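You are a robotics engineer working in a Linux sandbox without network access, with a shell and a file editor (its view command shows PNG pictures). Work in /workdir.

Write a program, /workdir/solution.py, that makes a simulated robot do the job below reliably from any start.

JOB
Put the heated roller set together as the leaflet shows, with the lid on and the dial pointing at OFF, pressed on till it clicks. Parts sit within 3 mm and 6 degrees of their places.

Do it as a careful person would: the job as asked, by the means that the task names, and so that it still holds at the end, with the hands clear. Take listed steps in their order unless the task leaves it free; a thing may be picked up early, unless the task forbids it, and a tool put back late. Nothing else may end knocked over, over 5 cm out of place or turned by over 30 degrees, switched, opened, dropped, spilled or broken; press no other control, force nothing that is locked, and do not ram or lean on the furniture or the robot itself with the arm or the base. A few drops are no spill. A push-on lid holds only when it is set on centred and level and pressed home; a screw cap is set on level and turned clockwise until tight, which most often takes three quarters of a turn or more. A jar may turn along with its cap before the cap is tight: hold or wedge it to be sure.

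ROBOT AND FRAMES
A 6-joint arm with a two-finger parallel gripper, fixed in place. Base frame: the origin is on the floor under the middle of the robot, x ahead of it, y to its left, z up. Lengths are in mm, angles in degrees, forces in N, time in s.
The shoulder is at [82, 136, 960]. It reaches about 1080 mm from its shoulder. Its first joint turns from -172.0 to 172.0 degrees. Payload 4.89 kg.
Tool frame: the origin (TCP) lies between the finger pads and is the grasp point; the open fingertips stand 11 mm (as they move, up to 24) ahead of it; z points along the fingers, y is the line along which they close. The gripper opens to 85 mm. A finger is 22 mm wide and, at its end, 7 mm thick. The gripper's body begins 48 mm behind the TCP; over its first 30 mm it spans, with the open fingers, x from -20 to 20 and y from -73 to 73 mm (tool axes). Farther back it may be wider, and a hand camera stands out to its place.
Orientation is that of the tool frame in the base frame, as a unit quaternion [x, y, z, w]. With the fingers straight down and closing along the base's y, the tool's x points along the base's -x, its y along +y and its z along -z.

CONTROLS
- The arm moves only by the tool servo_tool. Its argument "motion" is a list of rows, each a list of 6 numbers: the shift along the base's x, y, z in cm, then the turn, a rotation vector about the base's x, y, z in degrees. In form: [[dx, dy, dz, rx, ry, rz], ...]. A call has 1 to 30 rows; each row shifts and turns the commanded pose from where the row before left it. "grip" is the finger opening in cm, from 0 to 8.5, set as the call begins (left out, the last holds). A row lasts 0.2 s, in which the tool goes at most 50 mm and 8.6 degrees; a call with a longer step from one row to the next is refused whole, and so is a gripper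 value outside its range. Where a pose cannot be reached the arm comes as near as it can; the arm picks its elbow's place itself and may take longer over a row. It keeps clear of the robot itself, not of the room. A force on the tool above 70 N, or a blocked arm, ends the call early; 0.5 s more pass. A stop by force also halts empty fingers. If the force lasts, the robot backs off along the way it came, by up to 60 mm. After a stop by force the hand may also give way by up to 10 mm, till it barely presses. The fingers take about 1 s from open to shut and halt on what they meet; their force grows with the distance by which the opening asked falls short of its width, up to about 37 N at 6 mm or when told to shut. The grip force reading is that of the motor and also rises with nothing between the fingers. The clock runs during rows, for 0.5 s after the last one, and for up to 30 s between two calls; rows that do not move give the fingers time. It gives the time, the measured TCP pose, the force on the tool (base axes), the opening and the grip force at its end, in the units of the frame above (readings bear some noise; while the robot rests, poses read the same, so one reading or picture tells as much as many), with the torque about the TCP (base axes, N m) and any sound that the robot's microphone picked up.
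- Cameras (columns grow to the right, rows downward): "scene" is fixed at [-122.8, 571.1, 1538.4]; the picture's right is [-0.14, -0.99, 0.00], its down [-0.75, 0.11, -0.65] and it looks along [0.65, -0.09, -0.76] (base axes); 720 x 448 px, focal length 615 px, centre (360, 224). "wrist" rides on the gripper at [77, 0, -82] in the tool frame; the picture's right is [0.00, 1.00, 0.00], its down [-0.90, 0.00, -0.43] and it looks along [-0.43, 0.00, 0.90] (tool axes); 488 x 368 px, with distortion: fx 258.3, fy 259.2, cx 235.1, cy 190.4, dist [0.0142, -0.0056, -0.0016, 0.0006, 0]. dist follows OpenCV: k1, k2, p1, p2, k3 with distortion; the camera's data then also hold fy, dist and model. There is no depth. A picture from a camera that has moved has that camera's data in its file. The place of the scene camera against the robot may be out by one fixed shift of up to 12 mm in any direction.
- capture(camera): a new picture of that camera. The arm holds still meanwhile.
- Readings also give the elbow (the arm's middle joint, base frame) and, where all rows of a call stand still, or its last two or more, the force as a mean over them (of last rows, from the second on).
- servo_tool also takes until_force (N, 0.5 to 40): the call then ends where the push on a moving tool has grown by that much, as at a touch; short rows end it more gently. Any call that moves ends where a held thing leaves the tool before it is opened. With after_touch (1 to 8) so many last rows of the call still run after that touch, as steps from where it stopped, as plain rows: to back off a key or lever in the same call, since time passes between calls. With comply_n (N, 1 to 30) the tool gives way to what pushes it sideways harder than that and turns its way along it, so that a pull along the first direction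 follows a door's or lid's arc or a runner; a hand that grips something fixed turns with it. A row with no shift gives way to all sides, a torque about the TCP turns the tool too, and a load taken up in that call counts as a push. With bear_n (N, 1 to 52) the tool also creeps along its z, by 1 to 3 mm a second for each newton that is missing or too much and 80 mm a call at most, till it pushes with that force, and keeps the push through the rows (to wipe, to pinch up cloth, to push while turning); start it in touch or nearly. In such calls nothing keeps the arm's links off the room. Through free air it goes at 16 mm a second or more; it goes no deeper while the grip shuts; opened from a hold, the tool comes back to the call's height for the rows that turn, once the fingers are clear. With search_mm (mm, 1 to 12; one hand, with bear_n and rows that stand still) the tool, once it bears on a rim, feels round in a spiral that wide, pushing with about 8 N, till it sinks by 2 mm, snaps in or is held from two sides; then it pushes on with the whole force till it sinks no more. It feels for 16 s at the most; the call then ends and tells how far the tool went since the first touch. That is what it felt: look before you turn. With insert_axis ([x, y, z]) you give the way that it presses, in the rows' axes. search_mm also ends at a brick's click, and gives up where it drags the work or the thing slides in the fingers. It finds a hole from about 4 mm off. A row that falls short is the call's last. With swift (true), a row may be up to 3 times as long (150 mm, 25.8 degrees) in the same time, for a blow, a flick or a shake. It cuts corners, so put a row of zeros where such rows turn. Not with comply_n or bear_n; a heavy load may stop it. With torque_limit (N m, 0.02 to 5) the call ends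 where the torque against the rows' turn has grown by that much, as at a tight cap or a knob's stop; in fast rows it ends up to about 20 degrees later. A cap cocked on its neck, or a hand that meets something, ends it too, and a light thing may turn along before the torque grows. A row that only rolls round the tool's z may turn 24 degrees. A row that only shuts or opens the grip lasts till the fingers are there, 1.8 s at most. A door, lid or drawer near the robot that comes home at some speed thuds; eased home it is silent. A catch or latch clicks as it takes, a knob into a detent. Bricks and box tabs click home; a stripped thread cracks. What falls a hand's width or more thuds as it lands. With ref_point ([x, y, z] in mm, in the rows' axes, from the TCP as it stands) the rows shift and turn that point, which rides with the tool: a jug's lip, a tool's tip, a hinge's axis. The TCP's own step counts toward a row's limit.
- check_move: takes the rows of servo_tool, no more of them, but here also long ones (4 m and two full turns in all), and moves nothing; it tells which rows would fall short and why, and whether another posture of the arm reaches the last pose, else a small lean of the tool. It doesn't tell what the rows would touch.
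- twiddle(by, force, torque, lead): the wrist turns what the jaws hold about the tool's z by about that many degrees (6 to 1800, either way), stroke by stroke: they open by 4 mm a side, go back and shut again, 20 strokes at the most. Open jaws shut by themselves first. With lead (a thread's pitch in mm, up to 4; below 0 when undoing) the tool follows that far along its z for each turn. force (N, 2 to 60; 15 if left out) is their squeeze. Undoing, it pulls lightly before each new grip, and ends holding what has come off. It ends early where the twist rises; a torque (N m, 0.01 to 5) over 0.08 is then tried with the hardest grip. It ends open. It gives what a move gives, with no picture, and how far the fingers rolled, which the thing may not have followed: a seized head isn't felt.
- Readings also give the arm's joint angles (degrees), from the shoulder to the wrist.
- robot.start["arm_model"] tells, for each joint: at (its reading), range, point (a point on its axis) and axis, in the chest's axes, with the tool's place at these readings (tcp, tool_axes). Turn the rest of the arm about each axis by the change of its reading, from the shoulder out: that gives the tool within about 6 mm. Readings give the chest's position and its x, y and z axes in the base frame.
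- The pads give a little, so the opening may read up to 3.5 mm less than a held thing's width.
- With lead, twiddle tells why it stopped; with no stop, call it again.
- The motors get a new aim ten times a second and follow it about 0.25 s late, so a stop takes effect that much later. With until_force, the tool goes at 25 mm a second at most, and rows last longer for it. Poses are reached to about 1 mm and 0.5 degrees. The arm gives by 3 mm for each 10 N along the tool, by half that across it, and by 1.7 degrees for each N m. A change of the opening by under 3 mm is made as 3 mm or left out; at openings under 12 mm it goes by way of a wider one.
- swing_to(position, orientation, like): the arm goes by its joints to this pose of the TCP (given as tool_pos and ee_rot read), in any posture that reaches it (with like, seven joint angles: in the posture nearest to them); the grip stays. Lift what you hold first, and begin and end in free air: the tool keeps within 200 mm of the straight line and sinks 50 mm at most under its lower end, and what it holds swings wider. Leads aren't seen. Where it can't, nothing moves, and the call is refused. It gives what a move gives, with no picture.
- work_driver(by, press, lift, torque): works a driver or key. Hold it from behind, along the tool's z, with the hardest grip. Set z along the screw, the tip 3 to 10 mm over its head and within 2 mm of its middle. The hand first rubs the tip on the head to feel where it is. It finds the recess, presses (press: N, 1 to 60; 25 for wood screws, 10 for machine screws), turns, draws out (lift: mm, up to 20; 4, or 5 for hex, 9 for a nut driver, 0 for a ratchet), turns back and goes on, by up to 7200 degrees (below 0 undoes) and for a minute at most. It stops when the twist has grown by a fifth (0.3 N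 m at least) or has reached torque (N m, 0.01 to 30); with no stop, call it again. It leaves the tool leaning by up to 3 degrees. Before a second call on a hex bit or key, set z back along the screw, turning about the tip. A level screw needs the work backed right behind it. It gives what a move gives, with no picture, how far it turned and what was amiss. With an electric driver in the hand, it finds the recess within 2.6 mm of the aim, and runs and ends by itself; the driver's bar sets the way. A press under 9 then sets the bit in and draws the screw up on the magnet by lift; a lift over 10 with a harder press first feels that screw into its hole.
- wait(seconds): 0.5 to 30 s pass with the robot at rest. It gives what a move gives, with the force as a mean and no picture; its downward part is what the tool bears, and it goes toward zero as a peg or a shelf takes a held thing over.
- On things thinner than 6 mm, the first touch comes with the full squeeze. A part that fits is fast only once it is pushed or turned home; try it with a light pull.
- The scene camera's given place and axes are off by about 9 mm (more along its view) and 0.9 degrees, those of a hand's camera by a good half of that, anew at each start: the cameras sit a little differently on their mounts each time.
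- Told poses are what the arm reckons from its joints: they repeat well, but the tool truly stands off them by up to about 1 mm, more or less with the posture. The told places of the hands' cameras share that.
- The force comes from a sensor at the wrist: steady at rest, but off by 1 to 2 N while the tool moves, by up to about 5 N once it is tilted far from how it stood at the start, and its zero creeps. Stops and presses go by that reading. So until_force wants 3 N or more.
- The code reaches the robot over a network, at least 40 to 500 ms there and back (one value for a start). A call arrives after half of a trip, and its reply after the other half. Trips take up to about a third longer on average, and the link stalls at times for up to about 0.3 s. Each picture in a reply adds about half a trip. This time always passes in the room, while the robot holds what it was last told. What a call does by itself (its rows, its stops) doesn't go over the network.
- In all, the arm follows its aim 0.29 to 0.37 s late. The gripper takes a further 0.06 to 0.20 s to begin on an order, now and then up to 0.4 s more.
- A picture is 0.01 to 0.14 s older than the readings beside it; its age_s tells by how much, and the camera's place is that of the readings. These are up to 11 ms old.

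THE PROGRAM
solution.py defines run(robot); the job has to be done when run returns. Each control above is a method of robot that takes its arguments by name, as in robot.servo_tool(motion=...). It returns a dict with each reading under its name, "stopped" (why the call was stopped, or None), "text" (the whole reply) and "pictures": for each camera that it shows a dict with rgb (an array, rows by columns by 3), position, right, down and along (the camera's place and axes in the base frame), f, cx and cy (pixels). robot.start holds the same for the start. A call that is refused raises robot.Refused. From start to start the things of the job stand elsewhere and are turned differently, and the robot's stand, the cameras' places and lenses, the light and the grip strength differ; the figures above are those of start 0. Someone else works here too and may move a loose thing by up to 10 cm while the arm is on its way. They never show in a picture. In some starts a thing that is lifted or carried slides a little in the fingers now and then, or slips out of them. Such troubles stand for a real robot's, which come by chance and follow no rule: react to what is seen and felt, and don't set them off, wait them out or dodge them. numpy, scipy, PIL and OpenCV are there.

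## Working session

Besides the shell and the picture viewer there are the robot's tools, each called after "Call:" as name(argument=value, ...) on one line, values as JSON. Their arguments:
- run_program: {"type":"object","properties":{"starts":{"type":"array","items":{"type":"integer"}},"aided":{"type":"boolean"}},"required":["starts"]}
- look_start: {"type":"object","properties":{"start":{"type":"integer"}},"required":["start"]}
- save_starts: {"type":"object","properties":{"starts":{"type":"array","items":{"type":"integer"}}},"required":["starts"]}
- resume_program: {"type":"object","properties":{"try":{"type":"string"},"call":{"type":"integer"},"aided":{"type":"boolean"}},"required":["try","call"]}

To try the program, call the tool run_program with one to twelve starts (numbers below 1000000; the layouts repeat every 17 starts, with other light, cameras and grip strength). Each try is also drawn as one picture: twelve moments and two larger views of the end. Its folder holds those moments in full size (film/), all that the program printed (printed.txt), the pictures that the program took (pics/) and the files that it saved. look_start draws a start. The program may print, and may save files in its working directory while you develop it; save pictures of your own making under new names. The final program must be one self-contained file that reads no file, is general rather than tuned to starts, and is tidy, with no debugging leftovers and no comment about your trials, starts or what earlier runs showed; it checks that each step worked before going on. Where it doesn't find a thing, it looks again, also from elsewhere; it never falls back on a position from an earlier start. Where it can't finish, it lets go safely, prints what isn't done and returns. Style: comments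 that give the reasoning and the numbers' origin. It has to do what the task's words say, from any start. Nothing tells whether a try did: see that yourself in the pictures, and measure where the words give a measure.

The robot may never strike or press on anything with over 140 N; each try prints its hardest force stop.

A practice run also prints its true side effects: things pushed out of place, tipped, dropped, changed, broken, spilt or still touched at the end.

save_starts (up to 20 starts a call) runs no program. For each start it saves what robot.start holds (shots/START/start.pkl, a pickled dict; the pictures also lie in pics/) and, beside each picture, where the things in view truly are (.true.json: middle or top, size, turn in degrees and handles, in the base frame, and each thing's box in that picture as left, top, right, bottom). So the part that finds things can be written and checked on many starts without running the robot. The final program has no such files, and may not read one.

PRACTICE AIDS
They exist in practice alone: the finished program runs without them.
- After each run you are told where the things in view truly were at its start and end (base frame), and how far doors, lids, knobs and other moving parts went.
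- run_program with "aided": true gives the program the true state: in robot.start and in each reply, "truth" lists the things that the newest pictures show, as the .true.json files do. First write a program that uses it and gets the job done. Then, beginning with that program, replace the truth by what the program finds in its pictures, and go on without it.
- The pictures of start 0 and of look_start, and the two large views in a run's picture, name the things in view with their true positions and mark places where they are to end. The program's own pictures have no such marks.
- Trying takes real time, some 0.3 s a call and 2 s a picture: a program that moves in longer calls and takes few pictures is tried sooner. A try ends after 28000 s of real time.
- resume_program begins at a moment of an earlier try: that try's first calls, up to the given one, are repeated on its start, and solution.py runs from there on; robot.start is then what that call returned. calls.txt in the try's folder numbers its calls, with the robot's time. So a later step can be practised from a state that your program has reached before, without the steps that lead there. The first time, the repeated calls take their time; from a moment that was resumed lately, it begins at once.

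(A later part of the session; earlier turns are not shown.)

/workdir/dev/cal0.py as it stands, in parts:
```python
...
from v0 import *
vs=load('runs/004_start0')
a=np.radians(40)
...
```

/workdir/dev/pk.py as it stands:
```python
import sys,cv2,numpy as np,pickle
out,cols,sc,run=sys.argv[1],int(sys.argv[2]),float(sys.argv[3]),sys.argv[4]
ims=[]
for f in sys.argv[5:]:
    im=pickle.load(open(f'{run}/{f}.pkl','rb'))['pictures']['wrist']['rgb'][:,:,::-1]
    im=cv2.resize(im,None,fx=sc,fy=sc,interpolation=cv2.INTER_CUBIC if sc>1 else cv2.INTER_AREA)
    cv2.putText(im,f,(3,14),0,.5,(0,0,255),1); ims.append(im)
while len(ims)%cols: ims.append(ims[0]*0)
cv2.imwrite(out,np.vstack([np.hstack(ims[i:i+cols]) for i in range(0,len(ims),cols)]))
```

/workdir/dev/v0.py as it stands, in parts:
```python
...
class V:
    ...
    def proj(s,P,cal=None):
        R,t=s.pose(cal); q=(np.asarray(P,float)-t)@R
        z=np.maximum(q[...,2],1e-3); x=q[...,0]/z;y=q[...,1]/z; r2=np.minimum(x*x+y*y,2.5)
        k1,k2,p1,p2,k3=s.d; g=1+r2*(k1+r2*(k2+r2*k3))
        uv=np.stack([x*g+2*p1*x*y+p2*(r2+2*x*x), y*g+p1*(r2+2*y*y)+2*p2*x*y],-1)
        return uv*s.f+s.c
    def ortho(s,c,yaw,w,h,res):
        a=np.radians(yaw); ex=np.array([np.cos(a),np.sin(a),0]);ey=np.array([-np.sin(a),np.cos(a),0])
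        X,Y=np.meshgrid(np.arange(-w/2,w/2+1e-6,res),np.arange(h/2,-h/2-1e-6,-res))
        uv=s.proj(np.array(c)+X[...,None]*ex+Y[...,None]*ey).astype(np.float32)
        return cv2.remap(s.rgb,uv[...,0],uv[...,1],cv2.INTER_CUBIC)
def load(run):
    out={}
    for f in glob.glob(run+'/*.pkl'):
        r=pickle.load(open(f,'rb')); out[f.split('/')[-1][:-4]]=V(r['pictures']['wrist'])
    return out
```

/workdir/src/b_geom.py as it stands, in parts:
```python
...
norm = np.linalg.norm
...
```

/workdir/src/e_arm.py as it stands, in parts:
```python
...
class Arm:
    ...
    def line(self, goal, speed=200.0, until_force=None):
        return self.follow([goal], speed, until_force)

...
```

Call:
run_program(starts=[0,2,3,4,5,6,7,8,9,10,11,13], aided=true)

```text
start 0: the program ran to its end; ended at 34 s after 23 calls; force stops 0; side effects: none; picture: runs/011_start0/film.png
truly, at the start (base frame, mm): heated roller base middle [547.0, 577.0, 783.0], turned 40.0 degrees; grey heat guard middle [434.0, 765.0, 754.0], turned -43.0 degrees; large heated roller middle [455.0, 409.0, 768.0], turned -180.0 degrees; large roller clamp middle [408.0, 477.0, 758.0], turned -14.0 degrees; medium heated roller middle [289.0, 722.0, 768.0], turned 50.0 degrees; medium roller clamp middle [291.0, 534.0, 758.0], turned -128.0 degrees; large heated roller middle [369.0, 535.0, 768.0], turned -39.0 degrees; large roller clamp middle [406.0, 361.0, 758.0], turned 105.0 degrees; small heated roller middle [501.0, 342.0, 768.0], turned -18.0 degrees; small roller clamp middle [408.0, 663.0, 758.0], turned -106.0 degrees; small heated roller middle [261.0, 646.0, 768.0], turned -78.0 degrees; small roller clamp middle [282.0, 471.0, 758.0], turned 36.0 degrees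; clear roller lid middle [712.0, 455.0, 785.0], turned 126.0 degrees; purple heat dial middle [635.0, 285.0, 748.0], turned -99.0 degrees; folded pink t-shirt middle [785.0, 213.0, 770.0], turned -44.0 degrees; folded teal t-shirt middle [776.0, 209.0, 750.0], turned -46.0 degrees
truly, at the end (base frame, mm): heated roller base middle [547.0, 577.0, 783.0], turned 40.0 degrees; grey heat guard middle [434.0, 765.0, 754.0], turned -43.0 degrees; large heated roller middle [455.0, 409.0, 768.0], turned -180.0 degrees; large roller clamp middle [408.0, 477.0, 758.0], turned -14.0 degrees; medium heated roller middle [289.0, 722.0, 768.0], turned 50.0 degrees; medium roller clamp middle [291.0, 534.0, 758.0], turned -128.0 degrees; large heated roller middle [369.0, 535.0, 768.0], turned -39.0 degrees; large roller clamp middle [406.0, 361.0, 758.0], turned 105.0 degrees; small heated roller middle [501.0, 342.0, 768.0], turned -18.0 degrees; small roller clamp middle [408.0, 663.0, 758.0], turned -106.0 degrees; small heated roller middle [261.0, 646.0, 768.0], turned -78.0 degrees; small roller clamp middle [282.0, 471.0, 758.0], turned 36.0 degrees; clear roller lid middle [712.0, 455.0, 785.0], turned 126.0 degrees; purple heat dial middle [635.0, 285.0, 748.0], turned -99.0 degrees; leaflet middle [663.0, 814.0, 873.0], turned -51.0 degrees

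start 2: the program ran to its end; ended at 41 s after 23 calls; force stops 0; side effects: none; picture: runs/011_start2/film.png
truly, at the start (base frame, mm): heated roller base middle [807.0, 188.0, 783.0], turned -86.0 degrees; grey heat guard middle [838.0, 429.0, 754.0], turned -89.0 degrees; large heated roller middle [729.0, 34.0, 768.0], turned 1.0 degrees; large roller clamp middle [730.0, 487.0, 758.0], turned -6.0 degrees; medium heated roller middle [620.0, 420.0, 768.0], turned -50.0 degrees; medium roller clamp middle [674.0, 188.0, 758.0], turned -2.0 degrees; large heated roller middle [626.0, 316.0, 768.0], turned 154.0 degrees; large roller clamp middle [601.0, -9.0, 758.0], turned 145.0 degrees; small heated roller middle [665.0, -83.0, 768.0], turned -117.0 degrees; small roller clamp middle [671.0, 111.0, 758.0], turned 138.0 degrees; small heated roller middle [687.0, 378.0, 768.0], turned -100.0 degrees; small roller clamp middle [940.0, 227.0, 758.0], turned 162.0 degrees; clear roller lid middle [891.0, -24.0, 785.0], turned -85.0 degrees; purple heat dial middle [612.0, 72.0, 748.0], turned -122.0 degrees
truly, at the end (base frame, mm): heated roller base middle [807.0, 188.0, 783.0], turned -86.0 degrees; grey heat guard middle [838.0, 429.0, 754.0], turned -89.0 degrees; large heated roller middle [729.0, 34.0, 768.0], turned 1.0 degrees; large roller clamp middle [730.0, 487.0, 758.0], turned -6.0 degrees; medium heated roller middle [620.0, 420.0, 768.0], turned -50.0 degrees; medium roller clamp middle [674.0, 188.0, 758.0], turned -2.0 degrees; large heated roller middle [626.0, 316.0, 768.0], turned 154.0 degrees; large roller clamp middle [601.0, -9.0, 758.0], turned 145.0 degrees; small heated roller middle [665.0, -83.0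, 768.0], turned -117.0 degrees; small roller clamp middle [671.0, 111.0, 758.0], turned 138.0 degrees; small heated roller middle [687.0, 378.0, 768.0], turned -100.0 degrees; small roller clamp middle [940.0, 227.0, 758.0], turned 162.0 degrees; clear roller lid middle [891.0, -24.0, 785.0], turned -85.0 degrees; purple heat dial middle [612.0, 72.0, 748.0], turned -122.0 degrees; leaflet middle [1100.0, 253.0, 873.0], turned -89.0 degrees

start 3: the program ran to its end; ended at 39 s after 24 calls; force stops 0; side effects: none; picture: runs/011_start3/film.png
truly, at the start (base frame, mm): heated roller base middle [334.0, -631.0, 783.0], turned -129.0 degrees; grey heat guard middle [582.0, -531.0, 754.0], turned -131.0 degrees; large heated roller middle [126.0, -620.0, 768.0], turned 174.0 degrees; large roller clamp middle [382.0, -439.0, 758.0], turned 152.0 degrees; medium heated roller middle [287.0, -431.0, 768.0], turned 179.0 degrees; medium roller clamp middle [198.0, -731.0, 758.0], turned -50.0 degrees; large heated roller middle [249.0, -505.0, 768.0], turned -22.0 degrees; large roller clamp middle [196.0, -575.0, 758.0], turned 85.0 degrees; small heated roller middle [91.0, -725.0, 768.0], turned 22.0 degrees; small roller clamp middle [474.0, -473.0, 758.0], turned -104.0 degrees; small heated roller middle [397.0, -360.0, 768.0], turned -112.0 degrees; small roller clamp middle [413.0, -745.0, 758.0], turned 126.0 degrees; clear roller lid middle [245.0, -860.0, 785.0], turned -143.0 degrees; purple heat dial middle [63.0, -661.0, 748.0], turned -178.0 degrees
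truly, at the end (base frame, mm): heated roller base middle [334.0, -631.0, 783.0], turned -129.0 degrees; grey heat guard middle [582.0, -531.0, 754.0], turned -131.0 degrees; large heated roller middle [126.0, -620.0, 768.0], turned 174.0 degrees; large roller clamp middle [382.0, -439.0, 758.0], turned 152.0 degrees; medium heated roller middle [287.0, -431.0, 768.0], turned 179.0 degrees; medium roller clamp middle [198.0, -731.0, 758.0], turned -50.0 degrees; large heated roller middle [249.0, -505.0, 768.0], turned -22.0 degrees; large roller clamp middle [196.0, -575.0, 758.0], turned 85.0 degrees; small heated roller middle [91.0, -725.0, 768.0], turned 22.0 degrees; small roller clamp middle [474.0, -473.0, 758.0], turned -104.0 degrees; small heated roller middle [397.0, -360.0, 768.0], turned -112.0 degrees; small roller clamp middle [413.0, -745.0, 758.0], turned 126.0 degrees; clear roller lid middle [245.0, -860.0, 785.0], turned -143.0 degrees; purple heat dial middle [63.0, -661.0, 748.0], turned -178.0 degrees; leaflet middle [567.0, -835.0, 873.0], turned -131.0 degrees

start 4: the program ran to its end; ended at 38 s after 22 calls; force stops 0; side effects: none; picture: runs/011_start4/film.png
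truly, at the start (base frame, mm): heated roller base middle [510.0, 655.0, 783.0], turned 28.0 degrees; grey heat guard middle [429.0, 886.0, 754.0], turned -49.0 degrees; large heated roller middle [452.0, 472.0, 768.0], turned -161.0 degrees; large roller clamp middle [338.0, 750.0, 758.0], turned 21.0 degrees; medium heated roller middle [312.0, 686.0, 768.0], turned -175.0 degrees; medium roller clamp middle [341.0, 503.0, 758.0], turned -66.0 degrees; large heated roller middle [228.0, 636.0, 768.0], turned -145.0 degrees; large roller clamp middle [301.0, 566.0, 758.0], turned -70.0 degrees; small heated roller middle [526.0, 404.0, 768.0], turned 142.0 degrees; small roller clamp middle [384.0, 542.0, 758.0], turned -138.0 degrees; small heated roller middle [182.0, 722.0, 768.0], turned 129.0 degrees; small roller clamp middle [588.0, 389.0, 758.0], turned 125.0 degrees; clear roller lid middle [684.0, 507.0, 785.0], turned -34.0 degrees; purple heat dial middle [604.0, 312.0, 748.0], turned -7.0 degrees
truly, at the end (base frame, mm): heated roller base middle [510.0, 655.0, 783.0], turned 28.0 degrees; grey heat guard middle [429.0, 886.0, 754.0], turned -49.0 degrees; large heated roller middle [452.0, 472.0, 768.0], turned -161.0 degrees; large roller clamp middle [338.0, 750.0, 758.0], turned 21.0 degrees; medium heated roller middle [312.0, 686.0, 768.0], turned -175.0 degrees; medium roller clamp middle [341.0, 503.0, 758.0], turned -66.0 degrees; large heated roller middle [228.0, 636.0, 768.0], turned -145.0 degrees; large roller clamp middle [301.0, 566.0, 758.0], turned -70.0 degrees; small heated roller middle [526.0, 404.0, 768.0], turned 142.0 degrees; small roller clamp middle [384.0, 542.0, 758.0], turned -138.0 degrees; small heated roller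 middle [182.0, 722.0, 768.0], turned 129.0 degrees; small roller clamp middle [588.0, 389.0, 758.0], turned 125.0 degrees; clear roller lid middle [684.0, 507.0, 785.0], turned -34.0 degrees; purple heat dial middle [604.0, 312.0, 748.0], turned -7.0 degrees; leaflet middle [779.0, 766.0, 873.0], turned -42.0 degrees

start 5: the program ran to its end; ended at 39 s after 23 calls; force stops 0; side effects: none; picture: runs/011_start5/film.png
truly, at the start (base frame, mm): heated roller base middle [460.0, 592.0, 783.0], turned -61.0 degrees; grey heat guard middle [382.0, 834.0, 754.0], turned -41.0 degrees; large heated roller middle [377.0, 402.0, 768.0], turned 140.0 degrees; large roller clamp middle [349.0, 722.0, 758.0], turned -105.0 degrees; medium heated roller middle [229.0, 690.0, 768.0], turned -71.0 degrees; medium roller clamp middle [498.0, 398.0, 758.0], turned 7.0 degrees; large heated roller middle [199.0, 635.0, 768.0], turned -129.0 degrees; large roller clamp middle [178.0, 538.0, 758.0], turned 91.0 degrees; small heated roller middle [496.0, 319.0, 768.0], turned -78.0 degrees; small roller clamp middle [333.0, 469.0, 758.0], turned 177.0 degrees; small heated roller middle [120.0, 653.0, 768.0], turned 177.0 degrees; small roller clamp middle [549.0, 261.0, 758.0], turned -106.0 degrees; clear roller lid middle [674.0, 474.0, 785.0], turned -52.0 degrees; purple heat dial middle [566.0, 377.0, 748.0], turned 114.0 degrees
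truly, at the end (base frame, mm): heated roller base middle [460.0, 592.0, 783.0], turned -61.0 degrees; grey heat guard middle [382.0, 834.0, 754.0], turned -41.0 degrees; large heated roller middle [377.0, 402.0, 768.0], turned 140.0 degrees; large roller clamp middle [349.0, 722.0, 758.0], turned -105.0 degrees; medium heated roller middle [229.0, 690.0, 768.0], turned -71.0 degrees; medium roller clamp middle [498.0, 398.0, 758.0], turned 7.0 degrees; large heated roller middle [199.0, 635.0, 768.0], turned -129.0 degrees; large roller clamp middle [178.0, 538.0, 758.0], turned 91.0 degrees; small heated roller middle [496.0, 319.0, 768.0], turned -78.0 degrees; small roller clamp middle [333.0, 469.0, 758.0], turned 177.0 degrees; small heated roller middle [120.0, 653.0, 768.0], turned 177.0 degrees; small roller clamp middle [549.0, 261.0, 758.0], turned -106.0 degrees; clear roller lid middle [674.0, 474.0, 785.0], turned -52.0 degrees; purple heat dial middle [566.0, 377.0, 748.0], turned 114.0 degrees; leaflet middle [642.0, 859.0, 873.0], turned -43.0 degrees

start 6: the program ran to its end; ended at 36 s after 22 calls; force stops 0; side effects: none; picture: runs/011_start6/film.png
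truly, at the start (base frame, mm): heated roller base middle [511.0, 681.0, 783.0], turned 147.0 degrees; grey heat guard middle [396.0, 878.0, 754.0], turned 122.0 degrees; large heated roller middle [442.0, 437.0, 768.0], turned 177.0 degrees; large roller clamp middle [216.0, 787.0, 758.0], turned 46.0 degrees; medium heated roller middle [329.0, 728.0, 768.0], turned -102.0 degrees; medium roller clamp middle [533.0, 421.0, 758.0], turned 164.0 degrees; large heated roller middle [326.0, 600.0, 768.0], turned 66.0 degrees; large roller clamp middle [517.0, 355.0, 758.0], turned -43.0 degrees; small heated roller middle [598.0, 446.0, 768.0], turned 99.0 degrees; small roller clamp middle [283.0, 665.0, 758.0], turned 147.0 degrees; small heated roller middle [259.0, 755.0, 768.0], turned -33.0 degrees; small roller clamp middle [408.0, 541.0, 758.0], turned 104.0 degrees; clear roller lid middle [699.0, 519.0, 785.0], turned -35.0 degrees; purple heat dial middle [615.0, 220.0, 748.0], turned -76.0 degrees
truly, at the end (base frame, mm): heated roller base middle [511.0, 681.0, 783.0], turned 147.0 degrees; grey heat guard middle [396.0, 878.0, 754.0], turned 122.0 degrees; large heated roller middle [442.0, 437.0, 768.0], turned 177.0 degrees; large roller clamp middle [216.0, 787.0, 758.0], turned 46.0 degrees; medium heated roller middle [329.0, 728.0, 768.0], turned -102.0 degrees; medium roller clamp middle [533.0, 421.0, 758.0], turned 164.0 degrees; large heated roller middle [326.0, 600.0, 768.0], turned 66.0 degrees; large roller clamp middle [517.0, 355.0, 758.0], turned -43.0 degrees; small heated roller middle [598.0, 446.0, 768.0], turned 99.0 degrees; small roller clamp middle [283.0, 665.0, 758.0], turned 147.0 degrees; small heated roller middle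 [259.0, 755.0, 768.0], turned -33.0 degrees; small roller clamp middle [408.0, 541.0, 758.0], turned 104.0 degrees; clear roller lid middle [699.0, 519.0, 785.0], turned -35.0 degrees; purple heat dial middle [615.0, 220.0, 748.0], turned -76.0 degrees; leaflet middle [763.0, 794.0, 873.0], turned -46.0 degrees

start 7: the program ran to its end; ended at 38 s after 24 calls; force stops 0; side effects: none; picture: runs/011_start7/film.png
truly, at the start (base frame, mm): heated roller base middle [459.0, 637.0, 783.0], turned -47.0 degrees; grey heat guard middle [388.0, 855.0, 754.0], turned 142.0 degrees; large heated roller middle [425.0, 439.0, 768.0], turned -101.0 degrees; large roller clamp middle [234.0, 641.0, 758.0], turned -161.0 degrees; medium heated roller middle [307.0, 749.0, 768.0], turned -22.0 degrees; medium roller clamp middle [596.0, 689.0, 758.0], turned 28.0 degrees; large heated roller middle [297.0, 607.0, 768.0], turned -102.0 degrees; large roller clamp middle [492.0, 379.0, 758.0], turned 170.0 degrees; small heated roller middle [604.0, 339.0, 768.0], turned -178.0 degrees; small roller clamp middle [502.0, 490.0, 758.0], turned -65.0 degrees; small heated roller middle [164.0, 656.0, 768.0], turned -156.0 degrees; small roller clamp middle [516.0, 791.0, 758.0], turned -7.0 degrees; clear roller lid middle [654.0, 542.0, 785.0], turned 63.0 degrees; purple heat dial middle [600.0, 230.0, 748.0], turned -36.0 degrees; folded pink t-shirt middle [785.0, 283.0, 770.0], turned -44.0 degrees; folded teal t-shirt middle [776.0, 280.0, 750.0], turned -46.0 degrees
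truly, at the end (base frame, mm): heated roller base middle [459.0, 637.0, 783.0], turned -47.0 degrees; grey heat guard middle [388.0, 855.0, 754.0], turned 142.0 degrees; large heated roller middle [425.0, 439.0, 768.0], turned -101.0 degrees; large roller clamp middle [234.0, 641.0, 758.0], turned -161.0 degrees; medium heated roller middle [307.0, 749.0, 768.0], turned -22.0 degrees; medium roller clamp middle [596.0, 689.0, 758.0], turned 28.0 degrees; large heated roller middle [297.0, 607.0, 768.0], turned -102.0 degrees; large roller clamp middle [492.0, 379.0, 758.0], turned 170.0 degrees; small heated roller middle [604.0, 339.0, 768.0], turned -178.0 degrees; small roller clamp middle [502.0, 490.0, 758.0], turned -65.0 degrees; small heated roller middle [164.0, 656.0, 768.0], turned -156.0 degrees; small roller clamp middle [516.0, 791.0, 758.0], turned -7.0 degrees; clear roller lid middle [654.0, 542.0, 785.0], turned 63.0 degrees; purple heat dial middle [600.0, 230.0, 748.0], turned -36.0 degrees; leaflet middle [777.0, 776.0, 873.0], turned -47.0 degrees

start 8: the program ran to its end; ended at 37 s after 24 calls; force stops 0; side effects: none; picture: runs/011_start8/film.png
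truly, at the start (base frame, mm): heated roller base middle [567.0, 659.0, 783.0], turned -50.0 degrees; grey heat guard middle [497.0, 879.0, 754.0], turned -46.0 degrees; large heated roller middle [524.0, 489.0, 768.0], turned -24.0 degrees; large roller clamp middle [690.0, 759.0, 758.0], turned -60.0 degrees; medium heated roller middle [405.0, 764.0, 768.0], turned -159.0 degrees; medium roller clamp middle [657.0, 370.0, 758.0], turned 38.0 degrees; large heated roller middle [380.0, 652.0, 768.0], turned -108.0 degrees; large roller clamp middle [721.0, 389.0, 758.0], turned -30.0 degrees; small heated roller middle [664.0, 454.0, 768.0], turned 90.0 degrees; small roller clamp middle [369.0, 845.0, 758.0], turned -115.0 degrees; small heated roller middle [337.0, 736.0, 768.0], turned 109.0 degrees; small roller clamp middle [410.0, 574.0, 758.0], turned 120.0 degrees; clear roller lid middle [787.0, 527.0, 785.0], turned -21.0 degrees; purple heat dial middle [703.0, 282.0, 748.0], turned 118.0 degrees
truly, at the end (base frame, mm): heated roller base middle [567.0, 659.0, 783.0], turned -50.0 degrees; grey heat guard middle [497.0, 879.0, 754.0], turned -46.0 degrees; large heated roller middle [524.0, 489.0, 768.0], turned -24.0 degrees; large roller clamp middle [690.0, 759.0, 758.0], turned -60.0 degrees; medium heated roller middle [405.0, 764.0, 768.0], turned -159.0 degrees; medium roller clamp middle [657.0, 370.0, 758.0], turned 38.0 degrees; large heated roller middle [380.0, 652.0, 768.0], turned -108.0 degrees; large roller clamp middle [721.0, 389.0, 758.0], turned -30.0 degrees; small heated roller middle [664.0, 454.0, 768.0], turned 90.0 degrees; small roller clamp middle [369.0, 845.0, 758.0], turned -115.0 degrees; small heated roller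 middle [337.0, 736.0, 768.0], turned 109.0 degrees; small roller clamp middle [410.0, 574.0, 758.0], turned 120.0 degrees; clear roller lid middle [787.0, 527.0, 785.0], turned -21.0 degrees; purple heat dial middle [703.0, 282.0, 748.0], turned 118.0 degrees; leaflet middle [791.0, 874.0, 873.0], turned -45.0 degrees

start 9: the program ran to its end; ended at 38 s after 22 calls; force stops 0; side effects: none; picture: runs/011_start9/film.png
truly, at the start (base frame, mm): heated roller base middle [560.0, 670.0, 783.0], turned -138.0 degrees; grey heat guard middle [486.0, 879.0, 754.0], turned -44.0 degrees; large heated roller middle [617.0, 490.0, 768.0], turned 40.0 degrees; large roller clamp middle [451.0, 547.0, 758.0], turned 59.0 degrees; medium heated roller middle [346.0, 772.0, 768.0], turned -34.0 degrees; medium roller clamp middle [653.0, 541.0, 758.0], turned -95.0 degrees; large heated roller middle [347.0, 652.0, 768.0], turned -51.0 degrees; large roller clamp middle [652.0, 378.0, 758.0], turned -44.0 degrees; small heated roller middle [755.0, 446.0, 768.0], turned -47.0 degrees; small roller clamp middle [455.0, 767.0, 758.0], turned 117.0 degrees; small heated roller middle [248.0, 766.0, 768.0], turned -159.0 degrees; small roller clamp middle [394.0, 614.0, 758.0], turned -70.0 degrees; clear roller lid middle [791.0, 569.0, 785.0], turned -42.0 degrees; purple heat dial middle [711.0, 471.0, 748.0], turned -34.0 degrees
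truly, at the end (base frame, mm): heated roller base middle [560.0, 670.0, 783.0], turned -138.0 degrees; grey heat guard middle [486.0, 879.0, 754.0], turned -44.0 degrees; large heated roller middle [617.0, 490.0, 768.0], turned 40.0 degrees; large roller clamp middle [451.0, 547.0, 758.0], turned 59.0 degrees; medium heated roller middle [346.0, 772.0, 768.0], turned -34.0 degrees; medium roller clamp middle [653.0, 541.0, 758.0], turned -95.0 degrees; large heated roller middle [347.0, 652.0, 768.0], turned -51.0 degrees; large roller clamp middle [652.0, 378.0, 758.0], turned -44.0 degrees; small heated roller middle [755.0, 446.0, 768.0], turned -47.0 degrees; small roller clamp middle [455.0, 767.0, 758.0], turned 117.0 degrees; small heated roller middle [248.0, 766.0, 768.0], turned -159.0 degrees; small roller clamp middle [394.0, 614.0, 758.0], turned -70.0 degrees; clear roller lid middle [791.0, 569.0, 785.0], turned -42.0 degrees; purple heat dial middle [711.0, 471.0, 748.0], turned -34.0 degrees; leaflet middle [844.0, 817.0, 873.0], turned -36.0 degrees

start 10: the program ran to its end; ended at 34 s after 22 calls; force stops 0; side effects: none; picture: runs/011_start10/film.png
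truly, at the start (base frame, mm): heated roller base middle [534.0, 533.0, 783.0], turned -41.0 degrees; grey heat guard middle [470.0, 779.0, 754.0], turned -42.0 degrees; large heated roller middle [488.0, 365.0, 768.0], turned -112.0 degrees; large roller clamp middle [336.0, 623.0, 758.0], turned 138.0 degrees; medium heated roller middle [335.0, 712.0, 768.0], turned -70.0 degrees; medium roller clamp middle [614.0, 650.0, 758.0], turned -61.0 degrees; large heated roller middle [334.0, 520.0, 768.0], turned 66.0 degrees; large roller clamp middle [672.0, 280.0, 758.0], turned -6.0 degrees; small heated roller middle [684.0, 417.0, 768.0], turned 152.0 degrees; small roller clamp middle [458.0, 667.0, 758.0], turned -53.0 degrees; small heated roller middle [216.0, 658.0, 768.0], turned -14.0 degrees; small roller clamp middle [671.0, 606.0, 758.0], turned -5.0 degrees; clear roller lid middle [788.0, 460.0, 785.0], turned -49.0 degrees; purple heat dial middle [645.0, 185.0, 748.0], turned -69.0 degrees
truly, at the end (base frame, mm): heated roller base middle [534.0, 533.0, 783.0], turned -41.0 degrees; grey heat guard middle [470.0, 779.0, 754.0], turned -42.0 degrees; large heated roller middle [488.0, 365.0, 768.0], turned -112.0 degrees; large roller clamp middle [336.0, 623.0, 758.0], turned 138.0 degrees; medium heated roller middle [335.0, 712.0, 768.0], turned -70.0 degrees; medium roller clamp middle [614.0, 650.0, 758.0], turned -61.0 degrees; large heated roller middle [334.0, 520.0, 768.0], turned 66.0 degrees; large roller clamp middle [672.0, 280.0, 758.0], turned -6.0 degrees; small heated roller middle [684.0, 417.0, 768.0], turned 152.0 degrees; small roller clamp middle [458.0, 667.0, 758.0], turned -53.0 degrees; small heated roller middle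 [216.0, 658.0, 768.0], turned -14.0 degrees; small roller clamp middle [671.0, 606.0, 758.0], turned -5.0 degrees; clear roller lid middle [788.0, 460.0, 785.0], turned -49.0 degrees; purple heat dial middle [645.0, 185.0, 748.0], turned -69.0 degrees; leaflet middle [728.0, 837.0, 873.0], turned -52.0 degrees

start 11: the program ran to its end; ended at 35 s after 23 calls; force stops 0; side effects: none; picture: runs/011_start11/film.png
truly, at the start (base frame, mm): heated roller base middle [562.0, 649.0, 783.0], turned -44.0 degrees; grey heat guard middle [460.0, 846.0, 754.0], turned -45.0 degrees; large heated roller middle [563.0, 435.0, 768.0], turned -151.0 degrees; large roller clamp middle [597.0, 872.0, 758.0], turned 54.0 degrees; medium heated roller middle [357.0, 771.0, 768.0], turned -34.0 degrees; medium roller clamp middle [698.0, 448.0, 758.0], turned 147.0 degrees; large heated roller middle [441.0, 573.0, 768.0], turned 167.0 degrees; large roller clamp middle [498.0, 476.0, 758.0], turned 37.0 degrees; small heated roller middle [740.0, 400.0, 768.0], turned -177.0 degrees; small roller clamp middle [377.0, 617.0, 758.0], turned 64.0 degrees; small heated roller middle [305.0, 697.0, 768.0], turned 126.0 degrees; small roller clamp middle [631.0, 794.0, 758.0], turned -33.0 degrees; clear roller lid middle [779.0, 553.0, 785.0], turned -25.0 degrees; purple heat dial middle [654.0, 297.0, 748.0], turned 114.0 degrees
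truly, at the end (base frame, mm): heated roller base middle [562.0, 649.0, 783.0], turned -44.0 degrees; grey heat guard middle [460.0, 846.0, 754.0], turned -45.0 degrees; large heated roller middle [563.0, 435.0, 768.0], turned -151.0 degrees; large roller clamp middle [597.0, 872.0, 758.0], turned 54.0 degrees; medium heated roller middle [357.0, 771.0, 768.0], turned -34.0 degrees; medium roller clamp middle [698.0, 448.0, 758.0], turned 147.0 degrees; large heated roller middle [441.0, 573.0, 768.0], turned 167.0 degrees; large roller clamp middle [498.0, 476.0, 758.0], turned 37.0 degrees; small heated roller middle [740.0, 400.0, 768.0], turned -177.0 degrees; small roller clamp middle [377.0, 617.0, 758.0], turned 64.0 degrees; small heated roller middle [305.0, 697.0, 768.0], turned 126.0 degrees; small roller clamp middle [631.0, 794.0, 758.0], turned -33.0 degrees; clear roller lid middle [779.0, 553.0, 785.0], turned -25.0 degrees; purple heat dial middle [654.0, 297.0, 748.0], turned 114.0 degrees; leaflet middle [890.0, 786.0, 873.0], turned -34.0 degrees

start 13: the program ran to its end; ended at 35 s after 23 calls; force stops 0; side effects: none; picture: runs/011_start13/film.png
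truly, at the start (base frame, mm): heated roller base middle [604.0, 576.0, 783.0], turned -139.0 degrees; grey heat guard middle [509.0, 784.0, 754.0], turned 33.0 degrees; large heated roller middle [557.0, 351.0, 768.0], turned -131.0 degrees; large roller clamp middle [457.0, 891.0, 758.0], turned -95.0 degrees; medium heated roller middle [446.0, 609.0, 768.0], turned -35.0 degrees; medium roller clamp middle [466.0, 494.0, 758.0], turned 165.0 degrees; large heated roller middle [408.0, 552.0, 768.0], turned -38.0 degrees; large roller clamp middle [645.0, 395.0, 758.0], turned -179.0 degrees; small heated roller middle [756.0, 350.0, 768.0], turned -40.0 degrees; small roller clamp middle [393.0, 696.0, 758.0], turned 166.0 degrees; small heated roller middle [244.0, 679.0, 768.0], turned 99.0 degrees; small roller clamp middle [533.0, 416.0, 758.0], turned -177.0 degrees; clear roller lid middle [781.0, 460.0, 785.0], turned -46.0 degrees; purple heat dial middle [726.0, 275.0, 748.0], turned 17.0 degrees
truly, at the end (base frame, mm): heated roller base middle [604.0, 576.0, 783.0], turned -139.0 degrees; grey heat guard middle [509.0, 784.0, 754.0], turned 33.0 degrees; large heated roller middle [557.0, 351.0, 768.0], turned -131.0 degrees; large roller clamp middle [457.0, 891.0, 758.0], turned -95.0 degrees; medium heated roller middle [446.0, 609.0, 768.0], turned -35.0 degrees; medium roller clamp middle [466.0, 494.0, 758.0], turned 165.0 degrees; large heated roller middle [408.0, 552.0, 768.0], turned -38.0 degrees; large roller clamp middle [645.0, 395.0, 758.0], turned -179.0 degrees; small heated roller middle [756.0, 350.0, 768.0], turned -40.0 degrees; small roller clamp middle [393.0, 696.0, 758.0], turned 166.0 degrees; small heated roller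 middle [244.0, 679.0, 768.0], turned 99.0 degrees; small roller clamp middle [533.0, 416.0, 758.0], turned -177.0 degrees; clear roller lid middle [781.0, 460.0, 785.0], turned -46.0 degrees; purple heat dial middle [726.0, 275.0, 748.0], turned 17.0 degrees; leaflet middle [855.0, 760.0, 873.0], turned -40.0 degrees
```

```bash
cd /workdir; cat > /tmp/o.py <<'E'
import sys; sys.path.insert(0,'dev')
from v0 import *
V.cal=np.array([4.34,1.01,-2.6,0.4,-0.13,-0.27])
vs=load('runs/004_start0')
a=np.radians(39.55);ex=np.array([np.cos(a),np.sin(a),0]);ey=np.array([-np.sin(a),np.cos(a),0])
c=np.array([547,577.1,778])-60.5*ey
ims=[]
for n in sorted(vs):
    v=vs[n]; uv=v.proj(np.array([c-80*ex,c+70*ex])); d=np.linalg.norm(v.t0-c)
    if (uv>5).all() and (uv[:,0]<480).all() and (uv[:,1]<225).all(): ims.append((d,n,v.ortho(c,39.55,180,24,.1)))
ims.sort(key=lambda x:x[0]); print([(round(d),n) for d,n,_ in ims])
m=np.mean([i for _,_,i in ims[:6]],0)
o=np.vstack([ims[0][2],ims[1][2],np.clip((m-m.mean())*2+170,0,255).astype(np.uint8)]).copy()
for x in range(-90,91,10):
    cv2.line(o,(900+x*10,482),(900+x*10,500),(0,0,255),1); cv2.putText(o,str(x),(902+x*10,512),0,.5,(0,0,255))
cv2.imwrite('/tmp/m.png',o[:,:,::-1]); np.save('/tmp/marks.npy',m)
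E
python /tmp/o.py; python dev/pk.py /tmp/m2.png 2 2 runs/006_start0 cM_c rS1_c cS1_e guard_f
```

```text
[(169, 'base9'), (195, 'base8'), (198, 'base7'), (217, 'base10'), (255, 'base11'), (260, 'p36')]
```

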